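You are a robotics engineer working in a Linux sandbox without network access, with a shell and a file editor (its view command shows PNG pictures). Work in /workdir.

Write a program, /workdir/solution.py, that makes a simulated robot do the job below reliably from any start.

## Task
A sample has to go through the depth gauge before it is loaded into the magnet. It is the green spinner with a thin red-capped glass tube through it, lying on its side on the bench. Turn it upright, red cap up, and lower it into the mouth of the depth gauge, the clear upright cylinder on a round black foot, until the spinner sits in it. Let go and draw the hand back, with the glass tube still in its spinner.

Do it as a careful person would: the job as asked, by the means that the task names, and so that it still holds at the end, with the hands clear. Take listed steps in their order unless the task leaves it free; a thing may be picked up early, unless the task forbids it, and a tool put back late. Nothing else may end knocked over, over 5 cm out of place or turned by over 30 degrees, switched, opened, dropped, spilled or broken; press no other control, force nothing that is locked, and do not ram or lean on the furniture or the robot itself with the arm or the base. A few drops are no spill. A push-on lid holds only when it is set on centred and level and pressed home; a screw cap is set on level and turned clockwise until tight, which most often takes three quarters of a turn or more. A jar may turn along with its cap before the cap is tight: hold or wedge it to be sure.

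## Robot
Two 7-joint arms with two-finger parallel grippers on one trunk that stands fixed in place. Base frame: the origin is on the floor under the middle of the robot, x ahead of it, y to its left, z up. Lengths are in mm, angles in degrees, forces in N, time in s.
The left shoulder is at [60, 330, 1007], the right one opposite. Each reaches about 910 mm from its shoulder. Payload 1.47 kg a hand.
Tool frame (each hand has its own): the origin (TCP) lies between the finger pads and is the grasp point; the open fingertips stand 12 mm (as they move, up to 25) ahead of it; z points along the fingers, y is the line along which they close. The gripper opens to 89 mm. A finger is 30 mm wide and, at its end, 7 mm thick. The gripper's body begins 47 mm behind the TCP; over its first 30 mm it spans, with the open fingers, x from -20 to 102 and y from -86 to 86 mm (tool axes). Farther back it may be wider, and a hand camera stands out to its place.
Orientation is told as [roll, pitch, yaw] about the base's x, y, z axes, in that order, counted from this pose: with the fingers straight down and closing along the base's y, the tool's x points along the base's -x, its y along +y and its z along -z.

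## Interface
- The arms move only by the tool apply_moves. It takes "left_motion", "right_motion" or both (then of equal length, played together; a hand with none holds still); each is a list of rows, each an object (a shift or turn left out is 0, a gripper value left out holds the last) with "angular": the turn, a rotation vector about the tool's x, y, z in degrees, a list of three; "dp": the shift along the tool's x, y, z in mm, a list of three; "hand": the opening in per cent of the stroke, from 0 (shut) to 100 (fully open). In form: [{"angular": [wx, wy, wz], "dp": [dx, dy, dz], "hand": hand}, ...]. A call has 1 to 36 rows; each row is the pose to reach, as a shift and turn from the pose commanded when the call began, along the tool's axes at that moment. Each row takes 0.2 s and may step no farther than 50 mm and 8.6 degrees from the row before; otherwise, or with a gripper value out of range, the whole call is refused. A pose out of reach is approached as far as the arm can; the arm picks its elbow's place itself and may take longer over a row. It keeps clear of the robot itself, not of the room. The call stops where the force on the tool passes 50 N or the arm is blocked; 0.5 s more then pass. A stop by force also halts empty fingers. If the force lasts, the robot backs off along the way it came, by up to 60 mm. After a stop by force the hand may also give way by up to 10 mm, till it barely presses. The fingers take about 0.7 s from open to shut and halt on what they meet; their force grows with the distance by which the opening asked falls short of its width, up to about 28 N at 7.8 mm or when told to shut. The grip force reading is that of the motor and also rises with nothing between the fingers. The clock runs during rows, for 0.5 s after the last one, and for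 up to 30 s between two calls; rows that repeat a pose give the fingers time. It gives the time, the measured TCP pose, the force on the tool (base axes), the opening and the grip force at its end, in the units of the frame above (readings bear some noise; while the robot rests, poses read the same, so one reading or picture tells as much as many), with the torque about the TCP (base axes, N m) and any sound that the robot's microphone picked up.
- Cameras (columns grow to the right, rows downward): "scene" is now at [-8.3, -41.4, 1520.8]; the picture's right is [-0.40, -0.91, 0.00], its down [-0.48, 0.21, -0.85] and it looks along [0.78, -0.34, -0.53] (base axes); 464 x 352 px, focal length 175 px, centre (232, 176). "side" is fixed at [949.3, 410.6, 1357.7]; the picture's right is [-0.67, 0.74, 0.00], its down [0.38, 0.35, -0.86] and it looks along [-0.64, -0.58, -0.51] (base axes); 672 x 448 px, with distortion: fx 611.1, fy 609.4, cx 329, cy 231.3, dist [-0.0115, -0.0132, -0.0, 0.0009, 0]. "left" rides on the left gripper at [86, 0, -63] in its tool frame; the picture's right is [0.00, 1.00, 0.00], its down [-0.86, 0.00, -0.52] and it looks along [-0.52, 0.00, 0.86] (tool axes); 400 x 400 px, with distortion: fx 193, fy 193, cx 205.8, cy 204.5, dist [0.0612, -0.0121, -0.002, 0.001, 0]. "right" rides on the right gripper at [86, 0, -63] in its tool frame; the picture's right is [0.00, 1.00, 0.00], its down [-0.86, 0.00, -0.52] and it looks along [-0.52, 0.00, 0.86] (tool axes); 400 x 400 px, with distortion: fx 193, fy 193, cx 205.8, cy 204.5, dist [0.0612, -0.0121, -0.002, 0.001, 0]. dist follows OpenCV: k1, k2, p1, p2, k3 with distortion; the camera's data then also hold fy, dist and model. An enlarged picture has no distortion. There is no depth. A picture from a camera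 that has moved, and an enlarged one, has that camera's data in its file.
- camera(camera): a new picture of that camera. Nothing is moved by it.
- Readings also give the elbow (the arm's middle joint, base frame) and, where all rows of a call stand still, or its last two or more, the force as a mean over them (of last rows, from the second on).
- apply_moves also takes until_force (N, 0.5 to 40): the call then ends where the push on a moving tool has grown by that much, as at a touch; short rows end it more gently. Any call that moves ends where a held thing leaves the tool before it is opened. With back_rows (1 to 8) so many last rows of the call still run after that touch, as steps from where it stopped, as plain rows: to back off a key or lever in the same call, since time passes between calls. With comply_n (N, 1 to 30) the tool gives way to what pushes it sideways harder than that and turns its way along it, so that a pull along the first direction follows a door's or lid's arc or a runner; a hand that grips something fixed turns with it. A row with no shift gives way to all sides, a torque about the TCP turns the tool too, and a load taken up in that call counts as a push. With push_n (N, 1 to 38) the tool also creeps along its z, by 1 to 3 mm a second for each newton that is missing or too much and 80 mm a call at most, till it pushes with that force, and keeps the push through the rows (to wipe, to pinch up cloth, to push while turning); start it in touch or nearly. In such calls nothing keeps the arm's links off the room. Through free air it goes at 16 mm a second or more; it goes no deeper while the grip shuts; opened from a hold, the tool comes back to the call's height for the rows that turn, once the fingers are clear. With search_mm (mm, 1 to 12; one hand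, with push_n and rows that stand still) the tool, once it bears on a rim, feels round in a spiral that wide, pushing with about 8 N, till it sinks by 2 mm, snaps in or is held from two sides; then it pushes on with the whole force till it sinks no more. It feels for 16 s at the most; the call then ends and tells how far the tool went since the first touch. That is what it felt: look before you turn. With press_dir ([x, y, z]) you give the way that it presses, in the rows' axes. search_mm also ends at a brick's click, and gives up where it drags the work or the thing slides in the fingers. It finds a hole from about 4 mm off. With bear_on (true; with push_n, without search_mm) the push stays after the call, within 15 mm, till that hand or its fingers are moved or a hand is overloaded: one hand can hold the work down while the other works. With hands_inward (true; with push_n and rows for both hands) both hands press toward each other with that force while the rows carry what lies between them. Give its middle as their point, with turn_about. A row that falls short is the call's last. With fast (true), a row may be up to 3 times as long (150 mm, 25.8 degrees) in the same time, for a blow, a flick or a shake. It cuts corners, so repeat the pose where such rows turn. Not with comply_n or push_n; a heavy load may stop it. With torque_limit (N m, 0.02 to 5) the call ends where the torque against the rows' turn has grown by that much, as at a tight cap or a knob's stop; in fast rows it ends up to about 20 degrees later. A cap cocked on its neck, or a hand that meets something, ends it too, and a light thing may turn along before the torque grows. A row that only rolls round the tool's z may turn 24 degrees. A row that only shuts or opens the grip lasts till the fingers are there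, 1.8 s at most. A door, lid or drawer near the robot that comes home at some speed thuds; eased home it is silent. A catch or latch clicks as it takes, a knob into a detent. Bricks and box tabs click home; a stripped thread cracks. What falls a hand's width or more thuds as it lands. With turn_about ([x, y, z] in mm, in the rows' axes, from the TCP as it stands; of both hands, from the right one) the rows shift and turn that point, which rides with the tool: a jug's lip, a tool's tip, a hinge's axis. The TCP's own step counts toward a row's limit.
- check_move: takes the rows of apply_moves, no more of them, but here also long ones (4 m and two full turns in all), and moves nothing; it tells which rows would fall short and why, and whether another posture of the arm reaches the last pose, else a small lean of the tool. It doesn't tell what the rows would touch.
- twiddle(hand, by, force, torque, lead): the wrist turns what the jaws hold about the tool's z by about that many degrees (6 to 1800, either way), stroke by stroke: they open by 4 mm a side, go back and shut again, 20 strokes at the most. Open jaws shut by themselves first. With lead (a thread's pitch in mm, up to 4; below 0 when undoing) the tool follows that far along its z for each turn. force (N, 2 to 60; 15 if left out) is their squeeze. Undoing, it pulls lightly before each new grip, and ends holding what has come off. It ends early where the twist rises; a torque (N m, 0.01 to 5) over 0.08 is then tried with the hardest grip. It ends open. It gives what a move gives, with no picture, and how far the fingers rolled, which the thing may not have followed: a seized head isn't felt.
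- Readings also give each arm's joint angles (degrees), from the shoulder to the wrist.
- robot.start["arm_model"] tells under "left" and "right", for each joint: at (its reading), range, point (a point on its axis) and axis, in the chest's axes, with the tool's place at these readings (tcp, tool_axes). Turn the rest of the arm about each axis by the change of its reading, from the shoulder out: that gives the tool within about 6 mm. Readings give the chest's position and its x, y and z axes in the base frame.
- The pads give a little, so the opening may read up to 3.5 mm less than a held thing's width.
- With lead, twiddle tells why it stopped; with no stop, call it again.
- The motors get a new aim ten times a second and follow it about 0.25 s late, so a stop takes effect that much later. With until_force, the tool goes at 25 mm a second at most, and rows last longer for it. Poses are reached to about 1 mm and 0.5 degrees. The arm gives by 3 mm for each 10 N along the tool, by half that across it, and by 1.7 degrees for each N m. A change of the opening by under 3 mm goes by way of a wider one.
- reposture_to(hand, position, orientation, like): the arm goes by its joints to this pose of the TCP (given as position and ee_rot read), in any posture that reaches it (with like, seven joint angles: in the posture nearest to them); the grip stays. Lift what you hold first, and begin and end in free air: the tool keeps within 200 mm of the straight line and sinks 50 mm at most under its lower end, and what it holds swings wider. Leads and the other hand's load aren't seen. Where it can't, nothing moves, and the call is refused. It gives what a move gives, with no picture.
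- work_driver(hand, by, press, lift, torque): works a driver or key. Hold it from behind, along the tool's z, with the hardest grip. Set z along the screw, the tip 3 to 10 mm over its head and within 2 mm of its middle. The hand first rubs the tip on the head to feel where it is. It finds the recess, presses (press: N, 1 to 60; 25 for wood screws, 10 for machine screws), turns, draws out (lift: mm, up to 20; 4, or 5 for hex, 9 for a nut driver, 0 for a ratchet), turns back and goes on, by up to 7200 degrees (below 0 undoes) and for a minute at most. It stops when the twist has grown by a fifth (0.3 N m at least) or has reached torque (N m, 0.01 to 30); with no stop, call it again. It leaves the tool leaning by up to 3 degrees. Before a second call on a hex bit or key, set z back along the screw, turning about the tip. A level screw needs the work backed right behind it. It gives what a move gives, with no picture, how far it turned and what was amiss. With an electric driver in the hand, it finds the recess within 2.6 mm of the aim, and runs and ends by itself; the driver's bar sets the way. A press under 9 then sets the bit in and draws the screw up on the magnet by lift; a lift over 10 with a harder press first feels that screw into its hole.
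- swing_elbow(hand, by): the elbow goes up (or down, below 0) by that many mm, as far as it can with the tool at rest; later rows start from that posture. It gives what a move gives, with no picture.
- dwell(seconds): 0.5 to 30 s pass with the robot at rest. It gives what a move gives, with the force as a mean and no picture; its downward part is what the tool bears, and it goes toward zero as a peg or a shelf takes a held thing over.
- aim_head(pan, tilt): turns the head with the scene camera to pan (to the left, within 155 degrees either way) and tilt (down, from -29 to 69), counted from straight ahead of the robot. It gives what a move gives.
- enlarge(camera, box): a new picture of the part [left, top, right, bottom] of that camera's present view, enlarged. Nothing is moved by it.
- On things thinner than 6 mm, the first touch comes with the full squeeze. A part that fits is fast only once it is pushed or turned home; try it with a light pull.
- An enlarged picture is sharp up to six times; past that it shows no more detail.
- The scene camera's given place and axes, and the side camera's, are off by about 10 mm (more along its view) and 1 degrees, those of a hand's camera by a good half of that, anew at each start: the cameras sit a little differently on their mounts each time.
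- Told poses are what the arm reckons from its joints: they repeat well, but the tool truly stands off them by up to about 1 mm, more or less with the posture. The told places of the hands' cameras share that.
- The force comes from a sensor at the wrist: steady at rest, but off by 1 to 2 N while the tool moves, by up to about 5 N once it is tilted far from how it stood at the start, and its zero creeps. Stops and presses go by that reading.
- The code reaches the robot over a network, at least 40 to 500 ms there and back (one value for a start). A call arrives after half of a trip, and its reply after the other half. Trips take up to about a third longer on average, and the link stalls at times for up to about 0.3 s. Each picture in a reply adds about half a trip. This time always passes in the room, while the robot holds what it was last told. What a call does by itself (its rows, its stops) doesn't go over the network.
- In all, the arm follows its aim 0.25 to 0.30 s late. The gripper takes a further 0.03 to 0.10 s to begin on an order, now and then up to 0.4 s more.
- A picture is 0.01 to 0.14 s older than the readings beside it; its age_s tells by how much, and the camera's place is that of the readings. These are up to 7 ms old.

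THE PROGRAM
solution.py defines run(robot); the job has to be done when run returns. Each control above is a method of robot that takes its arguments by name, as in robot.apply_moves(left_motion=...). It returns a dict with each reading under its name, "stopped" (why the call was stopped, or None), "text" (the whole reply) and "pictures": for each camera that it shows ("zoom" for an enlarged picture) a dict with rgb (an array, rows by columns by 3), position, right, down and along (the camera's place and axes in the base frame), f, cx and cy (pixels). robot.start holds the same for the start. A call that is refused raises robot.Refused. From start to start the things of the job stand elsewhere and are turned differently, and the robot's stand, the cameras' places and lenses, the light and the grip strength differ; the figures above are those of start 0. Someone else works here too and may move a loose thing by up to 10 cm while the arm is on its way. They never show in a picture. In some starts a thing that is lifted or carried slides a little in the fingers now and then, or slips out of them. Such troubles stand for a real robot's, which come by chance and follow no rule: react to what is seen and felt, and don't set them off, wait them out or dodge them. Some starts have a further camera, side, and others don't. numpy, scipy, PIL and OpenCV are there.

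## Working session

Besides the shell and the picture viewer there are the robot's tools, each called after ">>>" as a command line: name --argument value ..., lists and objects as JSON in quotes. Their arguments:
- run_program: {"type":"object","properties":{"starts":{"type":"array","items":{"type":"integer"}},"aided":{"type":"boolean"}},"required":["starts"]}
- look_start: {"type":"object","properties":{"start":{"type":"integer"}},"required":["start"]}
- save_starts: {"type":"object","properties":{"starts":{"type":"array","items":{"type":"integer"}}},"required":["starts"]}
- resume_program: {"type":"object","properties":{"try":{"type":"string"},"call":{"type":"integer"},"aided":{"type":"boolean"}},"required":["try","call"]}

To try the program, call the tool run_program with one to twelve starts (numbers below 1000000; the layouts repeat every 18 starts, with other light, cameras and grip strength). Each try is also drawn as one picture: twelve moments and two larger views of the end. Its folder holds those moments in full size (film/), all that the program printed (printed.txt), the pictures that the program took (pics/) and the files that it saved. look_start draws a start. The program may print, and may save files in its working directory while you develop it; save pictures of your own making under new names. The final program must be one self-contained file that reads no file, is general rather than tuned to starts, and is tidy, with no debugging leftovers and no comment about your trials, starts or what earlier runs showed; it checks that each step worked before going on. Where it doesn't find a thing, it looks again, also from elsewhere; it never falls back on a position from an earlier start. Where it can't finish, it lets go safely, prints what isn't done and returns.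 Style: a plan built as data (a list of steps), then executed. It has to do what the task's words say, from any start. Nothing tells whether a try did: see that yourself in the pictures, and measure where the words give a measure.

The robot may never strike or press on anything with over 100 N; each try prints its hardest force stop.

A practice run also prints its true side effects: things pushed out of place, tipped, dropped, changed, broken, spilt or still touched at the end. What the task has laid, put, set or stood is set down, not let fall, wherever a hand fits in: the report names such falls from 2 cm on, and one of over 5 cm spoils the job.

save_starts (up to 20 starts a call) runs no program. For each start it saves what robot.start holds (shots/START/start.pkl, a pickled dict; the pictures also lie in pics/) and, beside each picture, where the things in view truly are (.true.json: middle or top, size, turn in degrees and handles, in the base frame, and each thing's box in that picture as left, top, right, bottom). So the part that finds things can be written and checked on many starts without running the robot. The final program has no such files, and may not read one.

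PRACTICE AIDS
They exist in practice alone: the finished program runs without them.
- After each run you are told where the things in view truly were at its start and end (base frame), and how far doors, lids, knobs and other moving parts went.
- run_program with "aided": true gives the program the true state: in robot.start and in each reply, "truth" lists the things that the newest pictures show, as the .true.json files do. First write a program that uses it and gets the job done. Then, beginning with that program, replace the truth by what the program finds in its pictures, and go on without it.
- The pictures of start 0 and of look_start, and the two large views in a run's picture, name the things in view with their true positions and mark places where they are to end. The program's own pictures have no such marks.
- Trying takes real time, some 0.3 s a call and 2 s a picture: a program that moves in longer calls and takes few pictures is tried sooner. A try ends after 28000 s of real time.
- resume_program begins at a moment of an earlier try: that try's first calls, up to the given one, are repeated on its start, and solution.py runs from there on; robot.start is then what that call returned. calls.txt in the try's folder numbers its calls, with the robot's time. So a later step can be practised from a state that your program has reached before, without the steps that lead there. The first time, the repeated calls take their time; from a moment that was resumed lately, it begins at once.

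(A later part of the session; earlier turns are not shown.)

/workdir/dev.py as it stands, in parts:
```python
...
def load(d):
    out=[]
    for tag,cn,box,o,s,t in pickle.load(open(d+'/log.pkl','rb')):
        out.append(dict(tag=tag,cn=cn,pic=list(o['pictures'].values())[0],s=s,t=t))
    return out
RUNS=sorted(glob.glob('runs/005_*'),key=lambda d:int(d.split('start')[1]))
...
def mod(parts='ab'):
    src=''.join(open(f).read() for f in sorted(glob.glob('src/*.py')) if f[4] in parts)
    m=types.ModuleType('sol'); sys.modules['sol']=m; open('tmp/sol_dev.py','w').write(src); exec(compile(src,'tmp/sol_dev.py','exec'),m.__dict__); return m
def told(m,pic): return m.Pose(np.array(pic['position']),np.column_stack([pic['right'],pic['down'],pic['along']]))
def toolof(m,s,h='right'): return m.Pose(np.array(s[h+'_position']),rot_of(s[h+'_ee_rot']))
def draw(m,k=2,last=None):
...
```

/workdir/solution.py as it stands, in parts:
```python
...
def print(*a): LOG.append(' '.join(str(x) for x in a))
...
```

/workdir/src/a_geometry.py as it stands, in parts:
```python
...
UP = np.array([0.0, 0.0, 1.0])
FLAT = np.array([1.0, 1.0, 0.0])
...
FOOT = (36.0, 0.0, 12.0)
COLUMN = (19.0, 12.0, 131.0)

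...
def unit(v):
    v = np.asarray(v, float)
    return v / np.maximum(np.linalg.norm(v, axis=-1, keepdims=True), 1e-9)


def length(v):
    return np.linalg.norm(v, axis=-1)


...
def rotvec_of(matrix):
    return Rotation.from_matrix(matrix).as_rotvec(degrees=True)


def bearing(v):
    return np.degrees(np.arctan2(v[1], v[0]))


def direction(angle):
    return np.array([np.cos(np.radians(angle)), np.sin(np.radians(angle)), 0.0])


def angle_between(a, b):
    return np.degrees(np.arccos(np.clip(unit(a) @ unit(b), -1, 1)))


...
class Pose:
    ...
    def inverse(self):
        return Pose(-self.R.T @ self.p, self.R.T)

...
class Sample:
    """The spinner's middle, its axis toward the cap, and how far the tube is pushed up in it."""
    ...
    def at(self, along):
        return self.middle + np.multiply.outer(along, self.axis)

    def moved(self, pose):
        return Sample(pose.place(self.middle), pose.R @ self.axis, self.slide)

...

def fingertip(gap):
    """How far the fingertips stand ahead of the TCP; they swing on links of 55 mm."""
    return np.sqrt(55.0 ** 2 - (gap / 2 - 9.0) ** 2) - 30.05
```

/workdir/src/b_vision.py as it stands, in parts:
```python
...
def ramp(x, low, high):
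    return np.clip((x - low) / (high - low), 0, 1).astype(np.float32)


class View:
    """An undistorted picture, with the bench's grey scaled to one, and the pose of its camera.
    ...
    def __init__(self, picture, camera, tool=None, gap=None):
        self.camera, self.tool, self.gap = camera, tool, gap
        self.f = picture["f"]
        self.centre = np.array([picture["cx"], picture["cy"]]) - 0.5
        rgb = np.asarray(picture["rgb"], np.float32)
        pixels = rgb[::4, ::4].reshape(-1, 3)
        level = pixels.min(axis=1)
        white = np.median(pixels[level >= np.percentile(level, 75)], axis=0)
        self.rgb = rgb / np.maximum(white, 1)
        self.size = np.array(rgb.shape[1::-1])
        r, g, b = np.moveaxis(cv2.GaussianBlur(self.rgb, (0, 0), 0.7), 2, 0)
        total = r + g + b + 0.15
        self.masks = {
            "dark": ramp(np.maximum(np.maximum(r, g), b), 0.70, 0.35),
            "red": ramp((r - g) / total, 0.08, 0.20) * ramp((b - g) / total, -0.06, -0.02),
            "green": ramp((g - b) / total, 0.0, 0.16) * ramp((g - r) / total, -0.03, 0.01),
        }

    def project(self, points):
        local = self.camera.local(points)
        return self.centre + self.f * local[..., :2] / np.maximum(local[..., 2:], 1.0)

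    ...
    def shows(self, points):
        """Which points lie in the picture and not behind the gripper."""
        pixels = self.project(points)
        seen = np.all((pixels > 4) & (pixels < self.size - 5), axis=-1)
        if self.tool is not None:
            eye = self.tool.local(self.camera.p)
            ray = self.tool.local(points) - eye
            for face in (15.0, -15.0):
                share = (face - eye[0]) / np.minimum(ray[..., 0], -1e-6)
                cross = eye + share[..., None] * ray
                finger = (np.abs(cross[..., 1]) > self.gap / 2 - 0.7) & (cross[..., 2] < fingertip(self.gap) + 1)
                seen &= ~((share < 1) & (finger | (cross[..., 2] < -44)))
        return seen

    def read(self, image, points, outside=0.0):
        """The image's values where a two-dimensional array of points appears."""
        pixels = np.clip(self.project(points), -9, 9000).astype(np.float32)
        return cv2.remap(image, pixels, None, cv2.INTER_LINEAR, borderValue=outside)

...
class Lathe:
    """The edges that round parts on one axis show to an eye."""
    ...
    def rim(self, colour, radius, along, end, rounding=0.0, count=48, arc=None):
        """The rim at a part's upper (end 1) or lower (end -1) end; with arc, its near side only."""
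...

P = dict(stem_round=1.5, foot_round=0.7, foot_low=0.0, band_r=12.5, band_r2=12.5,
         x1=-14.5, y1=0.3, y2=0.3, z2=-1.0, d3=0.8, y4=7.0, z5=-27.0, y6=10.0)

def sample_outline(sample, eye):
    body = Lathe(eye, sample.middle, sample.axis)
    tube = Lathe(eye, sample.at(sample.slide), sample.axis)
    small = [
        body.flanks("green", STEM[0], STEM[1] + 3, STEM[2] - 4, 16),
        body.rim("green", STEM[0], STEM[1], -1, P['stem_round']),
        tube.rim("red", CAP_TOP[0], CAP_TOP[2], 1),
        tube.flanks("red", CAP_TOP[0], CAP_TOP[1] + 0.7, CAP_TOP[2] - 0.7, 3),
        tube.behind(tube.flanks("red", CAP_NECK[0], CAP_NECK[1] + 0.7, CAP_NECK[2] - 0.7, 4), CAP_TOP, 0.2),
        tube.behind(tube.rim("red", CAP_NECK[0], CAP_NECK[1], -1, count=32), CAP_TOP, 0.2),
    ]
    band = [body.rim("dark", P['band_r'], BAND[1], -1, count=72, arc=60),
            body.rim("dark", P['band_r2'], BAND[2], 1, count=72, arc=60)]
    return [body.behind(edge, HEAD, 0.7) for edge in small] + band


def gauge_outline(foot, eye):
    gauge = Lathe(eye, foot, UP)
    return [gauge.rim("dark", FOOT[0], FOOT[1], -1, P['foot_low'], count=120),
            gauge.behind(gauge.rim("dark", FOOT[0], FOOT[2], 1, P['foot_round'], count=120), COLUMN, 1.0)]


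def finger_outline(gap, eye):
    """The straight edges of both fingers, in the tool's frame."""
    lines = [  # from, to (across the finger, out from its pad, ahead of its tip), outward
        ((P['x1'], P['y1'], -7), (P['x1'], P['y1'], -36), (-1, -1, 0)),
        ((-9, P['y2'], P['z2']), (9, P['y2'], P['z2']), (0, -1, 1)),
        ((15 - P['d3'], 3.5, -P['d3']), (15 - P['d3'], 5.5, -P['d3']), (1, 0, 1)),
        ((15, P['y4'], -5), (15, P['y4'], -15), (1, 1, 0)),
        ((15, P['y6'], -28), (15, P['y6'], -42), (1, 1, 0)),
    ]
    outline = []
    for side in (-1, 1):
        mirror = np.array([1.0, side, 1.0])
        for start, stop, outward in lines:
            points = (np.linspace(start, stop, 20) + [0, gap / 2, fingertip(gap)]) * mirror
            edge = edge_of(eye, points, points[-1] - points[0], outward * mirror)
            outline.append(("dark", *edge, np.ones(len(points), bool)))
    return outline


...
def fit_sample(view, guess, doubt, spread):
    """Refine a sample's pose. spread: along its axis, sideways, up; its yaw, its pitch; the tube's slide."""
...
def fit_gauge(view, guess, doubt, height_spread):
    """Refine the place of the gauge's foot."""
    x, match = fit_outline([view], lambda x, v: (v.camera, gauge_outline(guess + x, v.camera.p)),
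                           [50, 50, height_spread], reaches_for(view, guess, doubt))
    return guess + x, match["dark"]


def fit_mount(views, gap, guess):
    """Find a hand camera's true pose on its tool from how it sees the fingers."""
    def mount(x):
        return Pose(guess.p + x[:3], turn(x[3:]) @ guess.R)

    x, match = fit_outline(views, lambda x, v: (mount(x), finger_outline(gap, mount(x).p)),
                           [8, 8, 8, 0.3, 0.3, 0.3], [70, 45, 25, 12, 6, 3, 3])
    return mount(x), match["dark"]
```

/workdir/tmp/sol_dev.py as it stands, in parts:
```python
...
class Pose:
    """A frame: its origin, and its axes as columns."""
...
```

```bash
cd /workdir; python3 - <<'E'
s=open('src/a_geometry.py').read()
a=s.index('STEM = ');b=s.index('COLUMN = ')
s=s[:a]+'''STEM = (8.4, -36.9, 13.0)
HEAD = (12.5, 13.0, 37.0)
BAND = (12.64, 21.35, 31.25)
TUBE = (2.5, -105.0, 73.0)
CAP_NECK = (3.23, 67.15, 72.0)
CAP_TOP = (4.18, 72.0, 76.05)
FOOT = (35.8, 0.0, 11.3)
'''+s[b:]
open('src/a_geometry.py','w').write(s)
s=open('src/b_vision.py').read()
a=s.index('P = dict');b=s.index('def sample_outline')
s=s[:a]+s[b:]
s=s.replace("P['stem_round']","2.4").replace("P['band_r']","BAND[0]").replace("P['band_r2']","BAND[0]").replace("P['foot_low']","1.2").replace("P['foot_round']","0.65")
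a=s.index("        ((P['x1']");b=s.index("    ]\n    outline = []")
s=s[:a]+'''        ((-14.42, -0.04, -7), (-14.42, -0.04, -36), (-1, -1, 0)),
        ((-9, -0.05, -1.31), (9, -0.05, -1.31), (0, -1, 1)),
        ((15.23, 3.5, -1.51), (15.23, 6.0, -1.51), (1, 0, 1)),
        ((16.09, 6.88, -5), (16.09, 6.88, -15), (1, 1, 0)),
        ((8.14, 13.77, -21), (8.14, 13.83, -38), (1, 1, 0)),
'''+s[b:]
s=s.replace("[8, 8, 8, 0.3, 0.3, 0.3]","[20, 20, 20, 1.2, 1.2, 1.2]")
open('src/b_vision.py','w').write(s)
E
cat > t1.py <<'E'
from dev import *
m=mod(); MT=pickle.load(open('tmp/mounts.pkl','rb')); ims=[]
for d in RUNS:
    L=load(d); F=[e for e in L if e['tag'] in('fingerA','fingerB')]; out=[]
    for pair in (F[2:4],F[:2]):
        g=toolof(m,pair[0]['s']).inverse()@told(m,pair[0]['pic'])
        mt,q=m.fit_mount([m.View(e['pic'],g) for e in pair],pair[0]['s']['right_finger_gap'],g)
        out+=[m.rotvec_of(mt.R@MT[d][1].T),round(q,2)]
    print(d[-7:],*out)
    for e in L:
        if e['cn']!='right' or '_' not in e['tag']: continue
        T=toolof(m,e['s']); gap=e['s']['right_finger_gap']; v=m.View(e['pic'],T@mt,T,gap); t=e['t']; nm,w=e['tag'].split('_')
        if w=='gauge' and nm in('over','mouth','seated','end') and d[-2:] in('t8','t9','10'):
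            G=t['goal']-[0,0,81]; g,q=m.fit_gauge(v,G+[2,-2,0],5,2); print('    ',e['tag'],g-G,round(q,2),'stem-gauge',(last.at(-37)-g)[:2])
        if w=='spinner' and (nm in('pre','end') or 20<gap<30 and d[-2:] in('t8','t9','10','t1')):
            a=unit(t['tube cap']-t['mounted red-capped tube']); S=(t['loaded spinner']+t['tube cap']+t['mounted red-capped tube']-55.8*a)/3
            s,q=m.fit_sample(v,m.Sample(S+[1,1,0],a),5,[10,10,10,10,10,1 if nm=='pre' else .01]); last=s
            h=s.moved(T.inverse())
            print('    ',e['tag'],s.middle-S,np.degrees(s.axis-a),round(s.slide,2),{k:round(x,2) for k,x in q.items()},*((h.at(-37),h.at(25)) if gap<30 else ()))
            if nm in('over','mouth','seated') and d[-2:] in('t8','t9','10'): ims.append(draw(m)[:,280:520])
cv2.imwrite('tmp/m1.png',np.hstack(ims[:8]))
E
python3 t1.py
```

```text
_start1 [0.15 0.09 0.18] 0.92 [0.16 0.1  0.18] 0.98
     pre_spinner [-0.11 -0.82 -0.1 ] [-0.49 -0.    0.53] -0.01 {'green': 0.96, 'red': 1.0, 'dark': 0.96}
     lift_spinner [-0.05 -0.45 -0.74] [0.12 0.06 0.63] -0.0 {'green': 1.0, 'red': 1.0, 'dark': 0.75} [-66.47  -0.92  36.44] [-7.13  0.11 18.51]
     upright_spinner [ 0.72 -1.17 -1.75] [-0.23 -0.04  0.17] -0.0 {'green': 1.0, 'red': 1.0, 'dark': 0.67} [-66.53  -0.88  36.47] [-7.18  0.12 18.55]
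     over_spinner [-0.01 -0.45 -0.29] [-0.48 -0.18  0.31] -0.0 {'green': 0.96, 'red': 1.0, 'dark': 0.31} [-68.69  -0.17  23.28] [-6.88  0.1  18.43]
_start2 [0.14 0.08 0.14] 0.41 [0.05 0.11 0.05] 0.99
     pre_spinner [ 0.36  0.05 -0.25] [-0.23  0.01  0.36] -0.09 {'green': 0.75, 'red': 1.0, 'dark': 0.83}
_start3 [-0.06 -0.36 -0.05] 0.91 [-0.13 -0.26 -0.1 ] 0.99
     pre_spinner [ 1.22 -2.1   0.99] [-0.44 -0.01  0.46] -0.28 {'green': 0.95, 'red': 1.0, 'dark': 0.98}
_start4 [-0.21  0.4   0.37] 0.61 [ 0.   -0.11 -0.02] 0.97
     pre_spinner [-0.07 -0.22 -1.11] [-0.33 -0.01  0.29] 0.18 {'green': 0.8, 'red': 1.0, 'dark': 1.0}
_start5 [-0.    0.03 -0.01] 0.9 [0.   0.02 0.01] 0.98
     pre_spinner [-0.09  0.15 -0.85] [-0.5  -0.09 -0.59] 0.04 {'green': 0.68, 'red': 0.98, 'dark': 1.0}
_start6 [-0.11 -0.06 -0.11] 0.84 [-0.05 -0.06 -0.03] 0.97
     pre_spinner [ 0.12  0.24 -0.89] [-0.52 -0.09 -0.47] 0.19 {'green': 0.86, 'red': 0.96, 'dark': 0.85}
_start7 [-0.78  2.38  2.07] 0.61 [-0.01  0.1   0.02] 0.98
     pre_spinner [-0.16  0.01 -1.52] [-0.36  0.01  0.5 ] 0.39 {'green': 0.56, 'red': 1.0, 'dark': 0.88}
_start8 [0.07 0.05 0.11] 0.94 [0.04 0.08 0.08] 0.97
     pre_spinner [-0.03 -1.31  0.53] [-0.3   0.01  0.48] -0.27 {'green': 0.96, 'red': 1.0, 'dark': 1.0}
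     lift_spinner [-0.15 -0.23  0.79] [-0.56 -0.05  0.03] -0.0 {'green': 1.0, 'red': 1.0, 'dark': 0.75} [-66.73  -0.6   36.16] [-7.43  0.07 18.08]
     upright_spinner [0.33 0.05 0.27] [-0.54 -0.63  0.  ] -0.0 {'green': 1.0, 'red': 1.0, 'dark': 0.73} [-66.85  -0.57  36.32] [-7.55  0.04 18.24]
     over_spinner [0.37 0.48 0.12] [-0.51  0.05  0.  ] -0.0 {'green': 1.0, 'red': 1.0, 'dark': 0.71} [-66.69  -0.52  36.25] [-7.41  0.06 18.1 ]
     over_gauge [-1.27  0.68  1.25] 0.56 stem-gauge [0.66 0.08]
     mouth_spinner [0.1  0.08 0.02] [-0.46 -0.56  0.  ] -0.0 {'green': 0.97, 'red': 1.0, 'dark': 0.65} [-66.88  -0.5   36.3 ] [-7.58  0.05 18.22]
     mouth_gauge [-2.51 -0.97 -0.12] 0.85 stem-gauge [2.59 1.41]
     seated_spinner [0.2  0.45 0.6 ] [-0.74 -0.59  0.  ] -0.0 {'green': 0.76, 'red': 1.0, 'dark': 0.54} [-66.61  -0.42  36.35] [-7.36  0.06 18.09]
     seated_gauge [-2.6  -1.93 -0.1 ] 0.77 stem-gauge [2.97 2.76]
     end_spinner [-0.44 -0.01  0.65] [-0.49 -0.35 -0.  ] -0.0 {'green': 0.64, 'red': 1.0, 'dark': 0.69}
     end_gauge [-0.58  0.18  0.13] 0.93 stem-gauge [0.46 0.03]
_start9 [0.03 0.12 0.07] 0.9 [0.03 0.09 0.05] 0.97
     pre_spinner [-0.23 -1.02  0.16] [-0.41  0.    0.49] -0.03 {'green': 0.98, 'red': 1.0, 'dark': 1.0}
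     lift_spinner [-0.38 -0.75  0.08] [0.05 0.01 0.08] -0.0 {'green': 1.0, 'red': 1.0, 'dark': 0.73} [-66.65  -0.05  36.09] [-7.38  0.1  17.9 ]
     upright_spinner [ 0.66 -0.23 -0.32] [ 0.12 -0.69  0.  ] -0.0 {'green': 1.0, 'red': 1.0, 'dark': 0.77} [-66.53   0.    36.18] [-7.28  0.1  17.93]
     over_spinner [-0.08 -0.72 -0.08] [ 0.06 -0.13 -0.  ] -0.0 {'green': 1.0, 'red': 1.0, 'dark': 0.77} [-66.64  -0.05  36.24] [-7.38  0.08 18.01]
     over_gauge [ 0.84 -0.08 -0.68] 1.0 stem-gauge [-0.96 -0.55]
     mouth_spinner [ 0.19 -0.3  -0.61] [ 0.08 -0.13 -0.  ] -0.0 {'green': 1.0, 'red': 1.0, 'dark': 0.79} [-66.67  -0.01  36.22] [-7.41  0.09 18.  ]
     mouth_gauge [0.83 0.18 0.47] 1.0 stem-gauge [-1.69 -0.39]
     seated_spinner [ 0.53 -0.46  0.11] [-0.24 -0.19 -0.  ] -0.0 {'green': 0.48, 'red': 1.0, 'dark': 0.77} [-66.34   0.1   36.3 ] [-7.15  0.13 17.85]
     seated_gauge [ 0.76 -0.01  0.35] 1.0 stem-gauge [-1.07 -0.33]
     end_spinner [ 0.31 -0.29  0.64] [-0.5  -0.41 -0.  ] -0.0 {'green': 0.66, 'red': 1.0, 'dark': 0.6}
     end_gauge [ 0.58  0.01 -0.2 ] 0.96 stem-gauge [-0.95 -0.04]
start10 [0.01 0.18 0.03] 0.98 [0.02 0.17 0.05] 0.99
     pre_spinner [-1.61 -1.1  -0.37] [0.11 0.06 0.61] -0.43 {'green': 0.98, 'red': 1.0, 'dark': 0.92}
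     lift_spinner [-1.63  0.   -0.37] [0.12 0.02 0.14] -0.0 {'green': 1.0, 'red': 1.0, 'dark': 0.75} [-68.08   1.03  37.13] [-8.64  0.1  19.54]
     upright_spinner [-0.47 -0.48 -1.13] [ 0.15  0.11 -0.  ] -0.0 {'green': 0.96, 'red': 1.0, 'dark': 0.77} [-68.12   0.83  37.34] [-8.69  0.   19.71]
     over_spinner [-0.16  0.59 -1.28] [-0.51  0.14  0.  ] -0.0 {'green': 1.0, 'red': 0.96, 'dark': 0.71} [-68.17   0.78  37.35] [-8.73 -0.01 19.73]
     over_gauge [-1.03  1.45 -0.51] 0.92 stem-gauge [ 1.89 -2.26]
     mouth_spinner [-0.29  0.3  -0.3 ] [ 0.2  -0.59  0.01] -0.0 {'green': 1.0, 'red': 0.96, 'dark': 0.75} [-68.15   0.74  37.35] [-8.72 -0.   19.73]
     mouth_gauge [-0.6   0.81 -0.24] 1.0 stem-gauge [ 1.18 -1.39]
     seated_spinner [-0.81  0.47 -1.07] [ 0.25 -0.58  0.01] -0.0 {'green': 1.0, 'red': 0.98, 'dark': 0.73} [-68.18   0.71  37.28] [-8.73  0.   19.72]
     seated_gauge [-1.29  1.06 -0.56] 1.0 stem-gauge [ 1.32 -1.5 ]
start13 [-0.04  0.14 -0.03] 0.95 [-0.04  0.11 -0.04] 0.98
     pre_spinner [-0.34 -1.06  0.69] [-0.03  0.03  0.46] -0.43 {'green': 0.91, 'red': 1.0, 'dark': 0.9}
start17 [ 0.01 -0.01  0.08] 0.92 [0.01 0.01 0.06] 0.98
     pre_spinner [-0.47 -1.53 -0.15] [-0.43 -0.01  0.39] -0.18 {'green': 0.91, 'red': 1.0, 'dark': 1.0}
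```

View /workdir/tmp/m1.png

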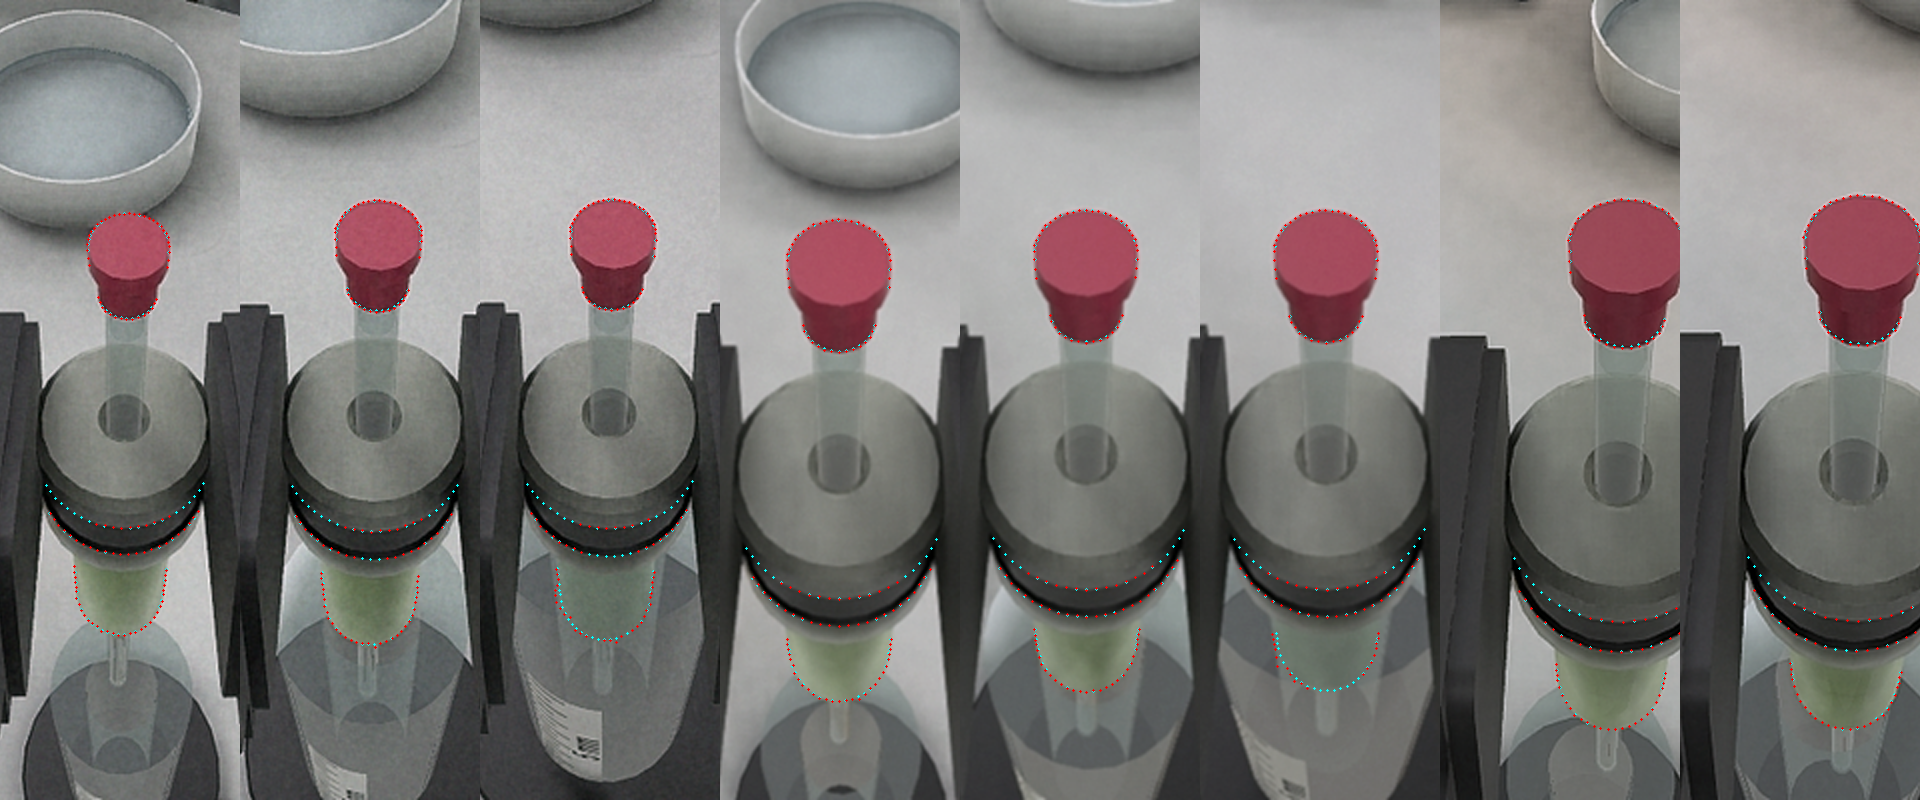

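```bash
cd /workdir; python3 - <<'E'
from dev import *
m=mod(); MT=pickle.load(open('tmp/mounts.pkl','rb')); ims=[]
for d in ['runs/005_start8','runs/005_start10']:
    mt=m.Pose(*MT[d])
    for e in load(d):
        if e['tag']=='over': ims.append(e['pic']['rgb'][...,::-1])
        if e['tag'] in('over_gauge','mouth_gauge','seated_gauge'):
            T=toolof(m,e['s']); gap=e['s']['right_finger_gap']; v=m.View(e['pic'],T@mt,T,gap); G=e['t']['goal']-[0,0,81]
            g,q=m.fit_gauge(v,G+[2,-2,0],5,2); ims.append(draw(m,1))
cv2.imwrite('tmp/m1.png',np.vstack([np.hstack(ims[:4]),np.hstack(ims[4:])]))
E
```

```text
(no output)
```

View /workdir/tmp/m1.png

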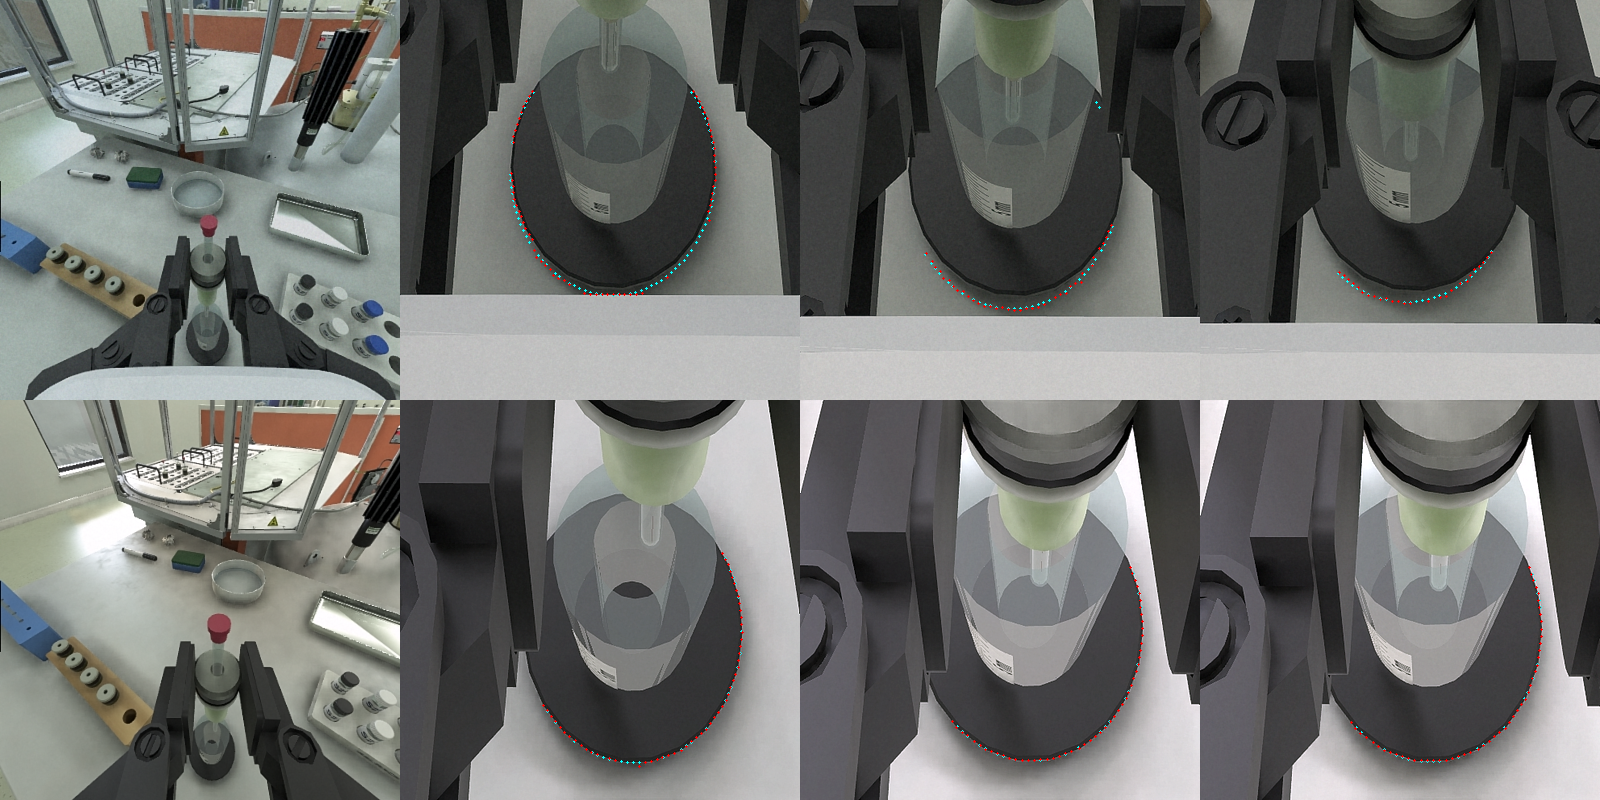

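```bash
cd /workdir; python3 - <<'E'
s=open('src/b_vision.py').read()
s=s.replace('''ramp(np.maximum(np.maximum(r, g), b), 0.70, 0.35)''','''ramp(np.log(total / 3), 0.3, -2.2)''')
a=s.index('def gauge_outline');b=s.index('def finger_outline')
s=s[:a]+'''def gauge_outline(foot, eye):
    """The foot's rims. Its wall looks pale at a grazing angle; there the upper rim is the edge."""
    gauge = Lathe(eye, foot, UP)
    upper = gauge.rim("dark", FOOT[0], FOOT[2], 1, 0.65, count=120)
    lower = gauge.rim("dark", FOOT[0], FOOT[1], -1, 1.2, count=120)
    facing = np.sum(unit((upper[1] - foot) * FLAT) * unit(eye - upper[1]), axis=1)
    return [(*upper[:3], facing < 0.28), (*lower[:3], facing > 0.35)]


'''+s[b:]
s=s.replace("cross[..., 2] < -44","cross[..., 2] < -41")
s+='''
# ---------------------------------------------------------------------------- searching
# A view is searched as a plan: resampled on a level grid, where things have their true size.

CELL = 2.0
GRID = np.stack(np.meshgrid(np.arange(300, 1100, CELL), np.arange(-700, 700, CELL), [0.0], indexing="ij"), -1)[:, :, 0]


def ring(inner, outer):
    """A filter that averages a plan over a ring."""
    span = np.arange(-round(outer / CELL), round(outer / CELL) + 1) * CELL
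    radius = np.hypot(*np.meshgrid(span, span))
    inside = (radius >= inner) & (radius <= outer)
    return (inside / inside.sum()).astype(np.float32)


def gauge_candidates(view, levels):
    """Places of dark discs of the foot's size on a bench at one of these levels, best first."""
    peaks = []
    for level in levels:
        plan = view.read(np.minimum(view.masks["dark"], 0.6), GRID + (level + 8) * UP, 0.3)
        score = cv2.filter2D(plan, -1, ring(22, 33)) - cv2.filter2D(plan, -1, ring(44, 54))
        for _ in range(3):
            cell = np.unravel_index(np.argmax(score), score.shape)
            peaks.append((score[cell], GRID[cell] + level * UP))
            cv2.circle(score, (int(cell[1]), int(cell[0])), 25, 0, -1)
    places = []
    for score, place in sorted(peaks, key=lambda peak: -peak[0]):
        eye = view.camera.p
        if score > 0.15 and all(angle_between(place - eye, other - eye) > 2 for other in places):
            places.append(place)
    return places[:5]


def blobs(plan, smallest, largest):
    """The cells of each patch in a plan whose area (square mm) lies between the bounds."""
    count, labels, stats, _ = cv2.connectedComponentsWithStats(plan.astype(np.uint8))
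    return [GRID[labels == k] for k in range(1, count) if smallest <= stats[k, cv2.CC_STAT_AREA] * CELL ** 2 <= largest]


def sample_candidates(view, bench):
    """Lying samples: green bars of the stem's size with a red spot in line, best first."""
    stems = blobs(view.read(view.masks["lime"], GRID + (bench + 10) * UP) > 0.5, 250, 2200)
    caps = blobs(view.read(view.masks["red"], GRID + (bench + 17) * UP) > 0.2, 8, 400)
    found = []
    for stem in stems:
        middle = stem.mean(axis=0)
        long_way = np.linalg.svd(stem - middle, full_matrices=False)[2][0]
        for cap in caps:
            span = cap.mean(axis=0) - middle
            if 55 < length(span) < 135 and abs(unit(span) @ long_way) > 0.9:
                found.append((abs(length(span) - 83), lying(middle + 12 * unit(span), bearing(span), bench)))
        found += [(100, lying(middle + 12 * way, bearing(way), bench)) for way in (long_way, -long_way)]
    return [sample for _, sample in sorted(found, key=lambda item: item[0])][:5]


def bare_bench(view, bench, near):
    """The pixels of plain grey that hang together with the bench round the given places."""
    smooth = np.log(cv2.GaussianBlur(view.rgb, (0, 0), 1.2) + 0.03)
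    seeds = np.concatenate([place * FLAT + bench * UP + 60 * np.array([direction(a) for a in range(0, 360, 15)])
                            for place in near])
    seeds = np.round(view.project(seeds[view.shows(seeds)])).astype(int)[:, ::-1]
    if not len(seeds):
        return np.zeros(smooth.shape[:2], np.float32)
    smooth -= np.median(smooth[tuple(seeds.T)], axis=0)
    grey = smooth.mean(axis=2)
    plain = (np.hypot(*np.gradient(grey)) < 0.035) & (np.ptp(smooth, axis=2) < 0.14) & (grey > -0.6)
    plain = cv2.erode(plain.astype(np.uint8), np.ones((3, 3), np.uint8))
    labels = cv2.connectedComponents(plain, connectivity=4)[1]
    votes = np.bincount(labels[tuple(seeds.T)])
    bare = np.isin(labels, np.flatnonzero(votes >= 3)) & (labels > 0)
    return cv2.dilate(bare.astype(np.float32), np.ones((5, 5), np.uint8))

'''
s=s.replace('''        }

    def project''','''            "lime": ramp((g - b) / total, 0.06, 0.14) * ramp((g - r) / total, 0.0, 0.04),
        }

    def project''')
open('src/b_vision.py','w').write(s)
s=open('src/a_geometry.py').read()
s=s.replace('''def fingertip''','''def lying(place, heading, bench):
    """The sample as it rests on the bench: on its head and the end of its stem."""
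    return Sample(place * FLAT + (bench + 11.4) * UP, unit(direction(heading) + 0.078 * UP))


def fingertip''')
open('src/a_geometry.py','w').write(s)
E
python3 t1.py | grep gauge
cat > t2.py <<'E'
from dev import *
import time
m=mod(); MT=pickle.load(open('tmp/mounts.pkl','rb')); ims=[]
for d in RUNS:
    L=load(d); mt=m.Pose(*MT[d]); t=[e for e in L if e['tag']=='look2_gauge'][0]['t']; G=t['goal']-[0,0,81]; S=t['loaded spinner']
    for e in L:
        if e['tag'] in('head','look2'):
            pic=dict(e['pic']); t0=time.time()
            if e['cn']=='scene': v=m.View(pic,told(m,pic)); lv=np.arange(600,1001,40)
            else:
                K=np.array([[193,0,205.3],[0,193,204],[0,0,1]]); pic['rgb']=cv2.undistort(pic['rgb'],K,pic['dist']); T=toolof(m,e['s']); v=m.View(pic,T@mt,T,88.9); lv=[800]
            gs=m.gauge_candidates(v,lv); ss=m.sample_candidates(v,800)
            print(d[-7:],e['tag'],[(g-G).round().tolist() for g in gs[:2]],[((s.middle-S).round()[:2].tolist(),round(m.bearing(s.axis))) for s in ss[:2]],len(ss),round(time.time()-t0,2))
            b=m.bare_bench(v,800,[G,S]); im=pic['rgb'][...,::-1].copy(); im[b>0]=im[b>0]*[.6,.6,1]; ims.append(cv2.resize(im,(330,330)))
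cv2.imwrite('tmp/m1.png',np.vstack([np.hstack(ims[i:i+6]) for i in range(0,24,6)]))
E
python3 t2.py
```

```text
     over_gauge [ 0.06  1.25 -0.17] 0.87 stem-gauge [-0.66 -0.5 ]
     mouth_gauge [ 0.13  0.51 -0.05] 0.69 stem-gauge [-0.05 -0.07]
     seated_gauge [0.24 0.53 0.15] 0.7 stem-gauge [0.14 0.29]
     end_gauge [-0.39  0.27 -0.1 ] 0.84 stem-gauge [ 0.25 -0.02]
     over_gauge [ 0.75 -0.13 -0.56] 0.95 stem-gauge [-0.86 -0.5 ]
     mouth_gauge [ 0.67  0.06 -0.45] 0.76 stem-gauge [-1.52 -0.29]
     seated_gauge [ 0.54 -0.19 -0.26] 0.6 stem-gauge [-0.85 -0.14]
     end_gauge [ 0.78  0.12 -0.42] 0.81 stem-gauge [-1.08 -0.19]
     over_gauge [-1.03  1.4  -1.05] 0.92 stem-gauge [ 1.89 -2.21]
     mouth_gauge [-0.66  0.78 -0.35] 0.78 stem-gauge [ 1.25 -1.38]
     seated_gauge [-1.33  1.01 -0.94] 0.78 stem-gauge [ 1.36 -1.45]
_start1 head [[-14.0, -17.0, 0.0], [-140.0, -799.0, -40.0]] [([-12.0, 8.0], 96), ([-10.0, -16.0], -84)] 2 0.43
_start1 look2 [[-148.0, -217.0, 0.0], [-246.0, 53.0, 0.0]] [([-1.0, -2.0], -84), ([-1.0, -2.0], -86)] 3 0.08
_start2 head [[218.0, -3.0, -200.0], [-178.0, -695.0, -40.0]] [([-15.0, 19.0], 99), ([-12.0, -4.0], -81)] 2 0.38
_start2 look2 [[2.0, 1.0, 0.0], [-166.0, -155.0, 0.0]] [([-0.0, -1.0], -84), ([-3.0, 23.0], 95)] 3 0.06
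_start3 head [[-18.0, -18.0, 0.0], [-100.0, -790.0, 0.0]] [([-20.0, 7.0], 99), ([-17.0, -16.0], -81)] 2 0.36
_start3 look2 [[-102.0, -182.0, 0.0], [0.0, -2.0, 0.0]] [([1.0, -1.0], -85), ([-1.0, 23.0], 95)] 3 0.06
_start4 head [[2.0, 14.0, 0.0], [-94.0, -740.0, -80.0]] [([3.0, 12.0], -83), ([-0.0, 36.0], 97)] 2 0.4
_start4 look2 [[0.0, 0.0, 0.0], [-126.0, -188.0, 0.0]] [([-0.0, -1.0], -84), ([-3.0, 23.0], 95)] 3 0.06
_start5 head [[-154.0, 650.0, -80.0], [-4.0, 4.0, 0.0]] [([-1.0, -2.0], -81), ([-5.0, 22.0], 99)] 2 0.4
_start5 look2 [[0.0, 0.0, 0.0], [-158.0, -160.0, 0.0]] [([-1.0, -0.0], -84), ([-3.0, 24.0], 94)] 3 0.08
_start6 head [[-26.0, -8.0, 0.0], [-156.0, -790.0, 0.0]] [([-26.0, 16.0], 98), ([-23.0, -8.0], -82)] 2 0.44
_start6 look2 [[0.0, -2.0, 0.0], [-128.0, -196.0, 0.0]] [([0.0, -1.0], -84), ([0.0, -1.0], -84)] 3 0.08
_start7 head [[28.0, 4.0, 0.0], [168.0, 658.0, 0.0]] [] 0 0.45
_start7 look2 [[-94.0, -180.0, 0.0], [-186.0, 80.0, 0.0]] [([-0.0, -2.0], -84), ([-3.0, 22.0], 96)] 3 0.07
_start8 head [[-97.0, 708.0, 80.0], [97.0, 708.0, 0.0]] [] 0 0.42
_start8 look2 [[-3.0, -2.0, 0.0], [-119.0, -180.0, 0.0]] [([-0.0, -2.0], -84), ([-2.0, 22.0], 94)] 3 0.06
_start9 head [[5.0, 4.0, -40.0], [39.0, -690.0, -80.0]] [] 0 0.44
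_start9 look2 [[-107.0, -188.0, 0.0], [-1.0, -2.0, 0.0]] [([-0.0, -2.0], -84), ([-3.0, 22.0], 95)] 3 0.07
start10 head [[30.0, 16.0, -40.0], [86.0, -790.0, -40.0]] [([-7.0, 7.0], -83), ([-10.0, 31.0], 97)] 2 0.42
start10 look2 [[-82.0, -206.0, 0.0], [0.0, 0.0, 0.0]] [([-1.0, -0.0], -87), ([-1.0, -0.0], -87)] 3 0.08
start13 head [[-27.0, -680.0, -40.0], [151.0, 718.0, -40.0]] [([12.0, 15.0], 16), ([-11.0, 8.0], -164)] 2 0.43
start13 look2 [[-93.0, -182.0, 0.0], [-189.0, 88.0, 0.0]] [([0.0, 0.0], -84), ([0.0, 0.0], -82)] 3 0.09
start17 head [[-162.0, 625.0, 0.0], [-4.0, 11.0, 0.0]] [([-4.0, 4.0], -82), ([-8.0, 27.0], 98)] 2 0.44
start17 look2 [[-144.0, -229.0, 0.0], [-6.0, -5.0, 0.0]] [([-1.0, -3.0], -84), ([-2.0, -3.0], -86)] 3 0.07
```

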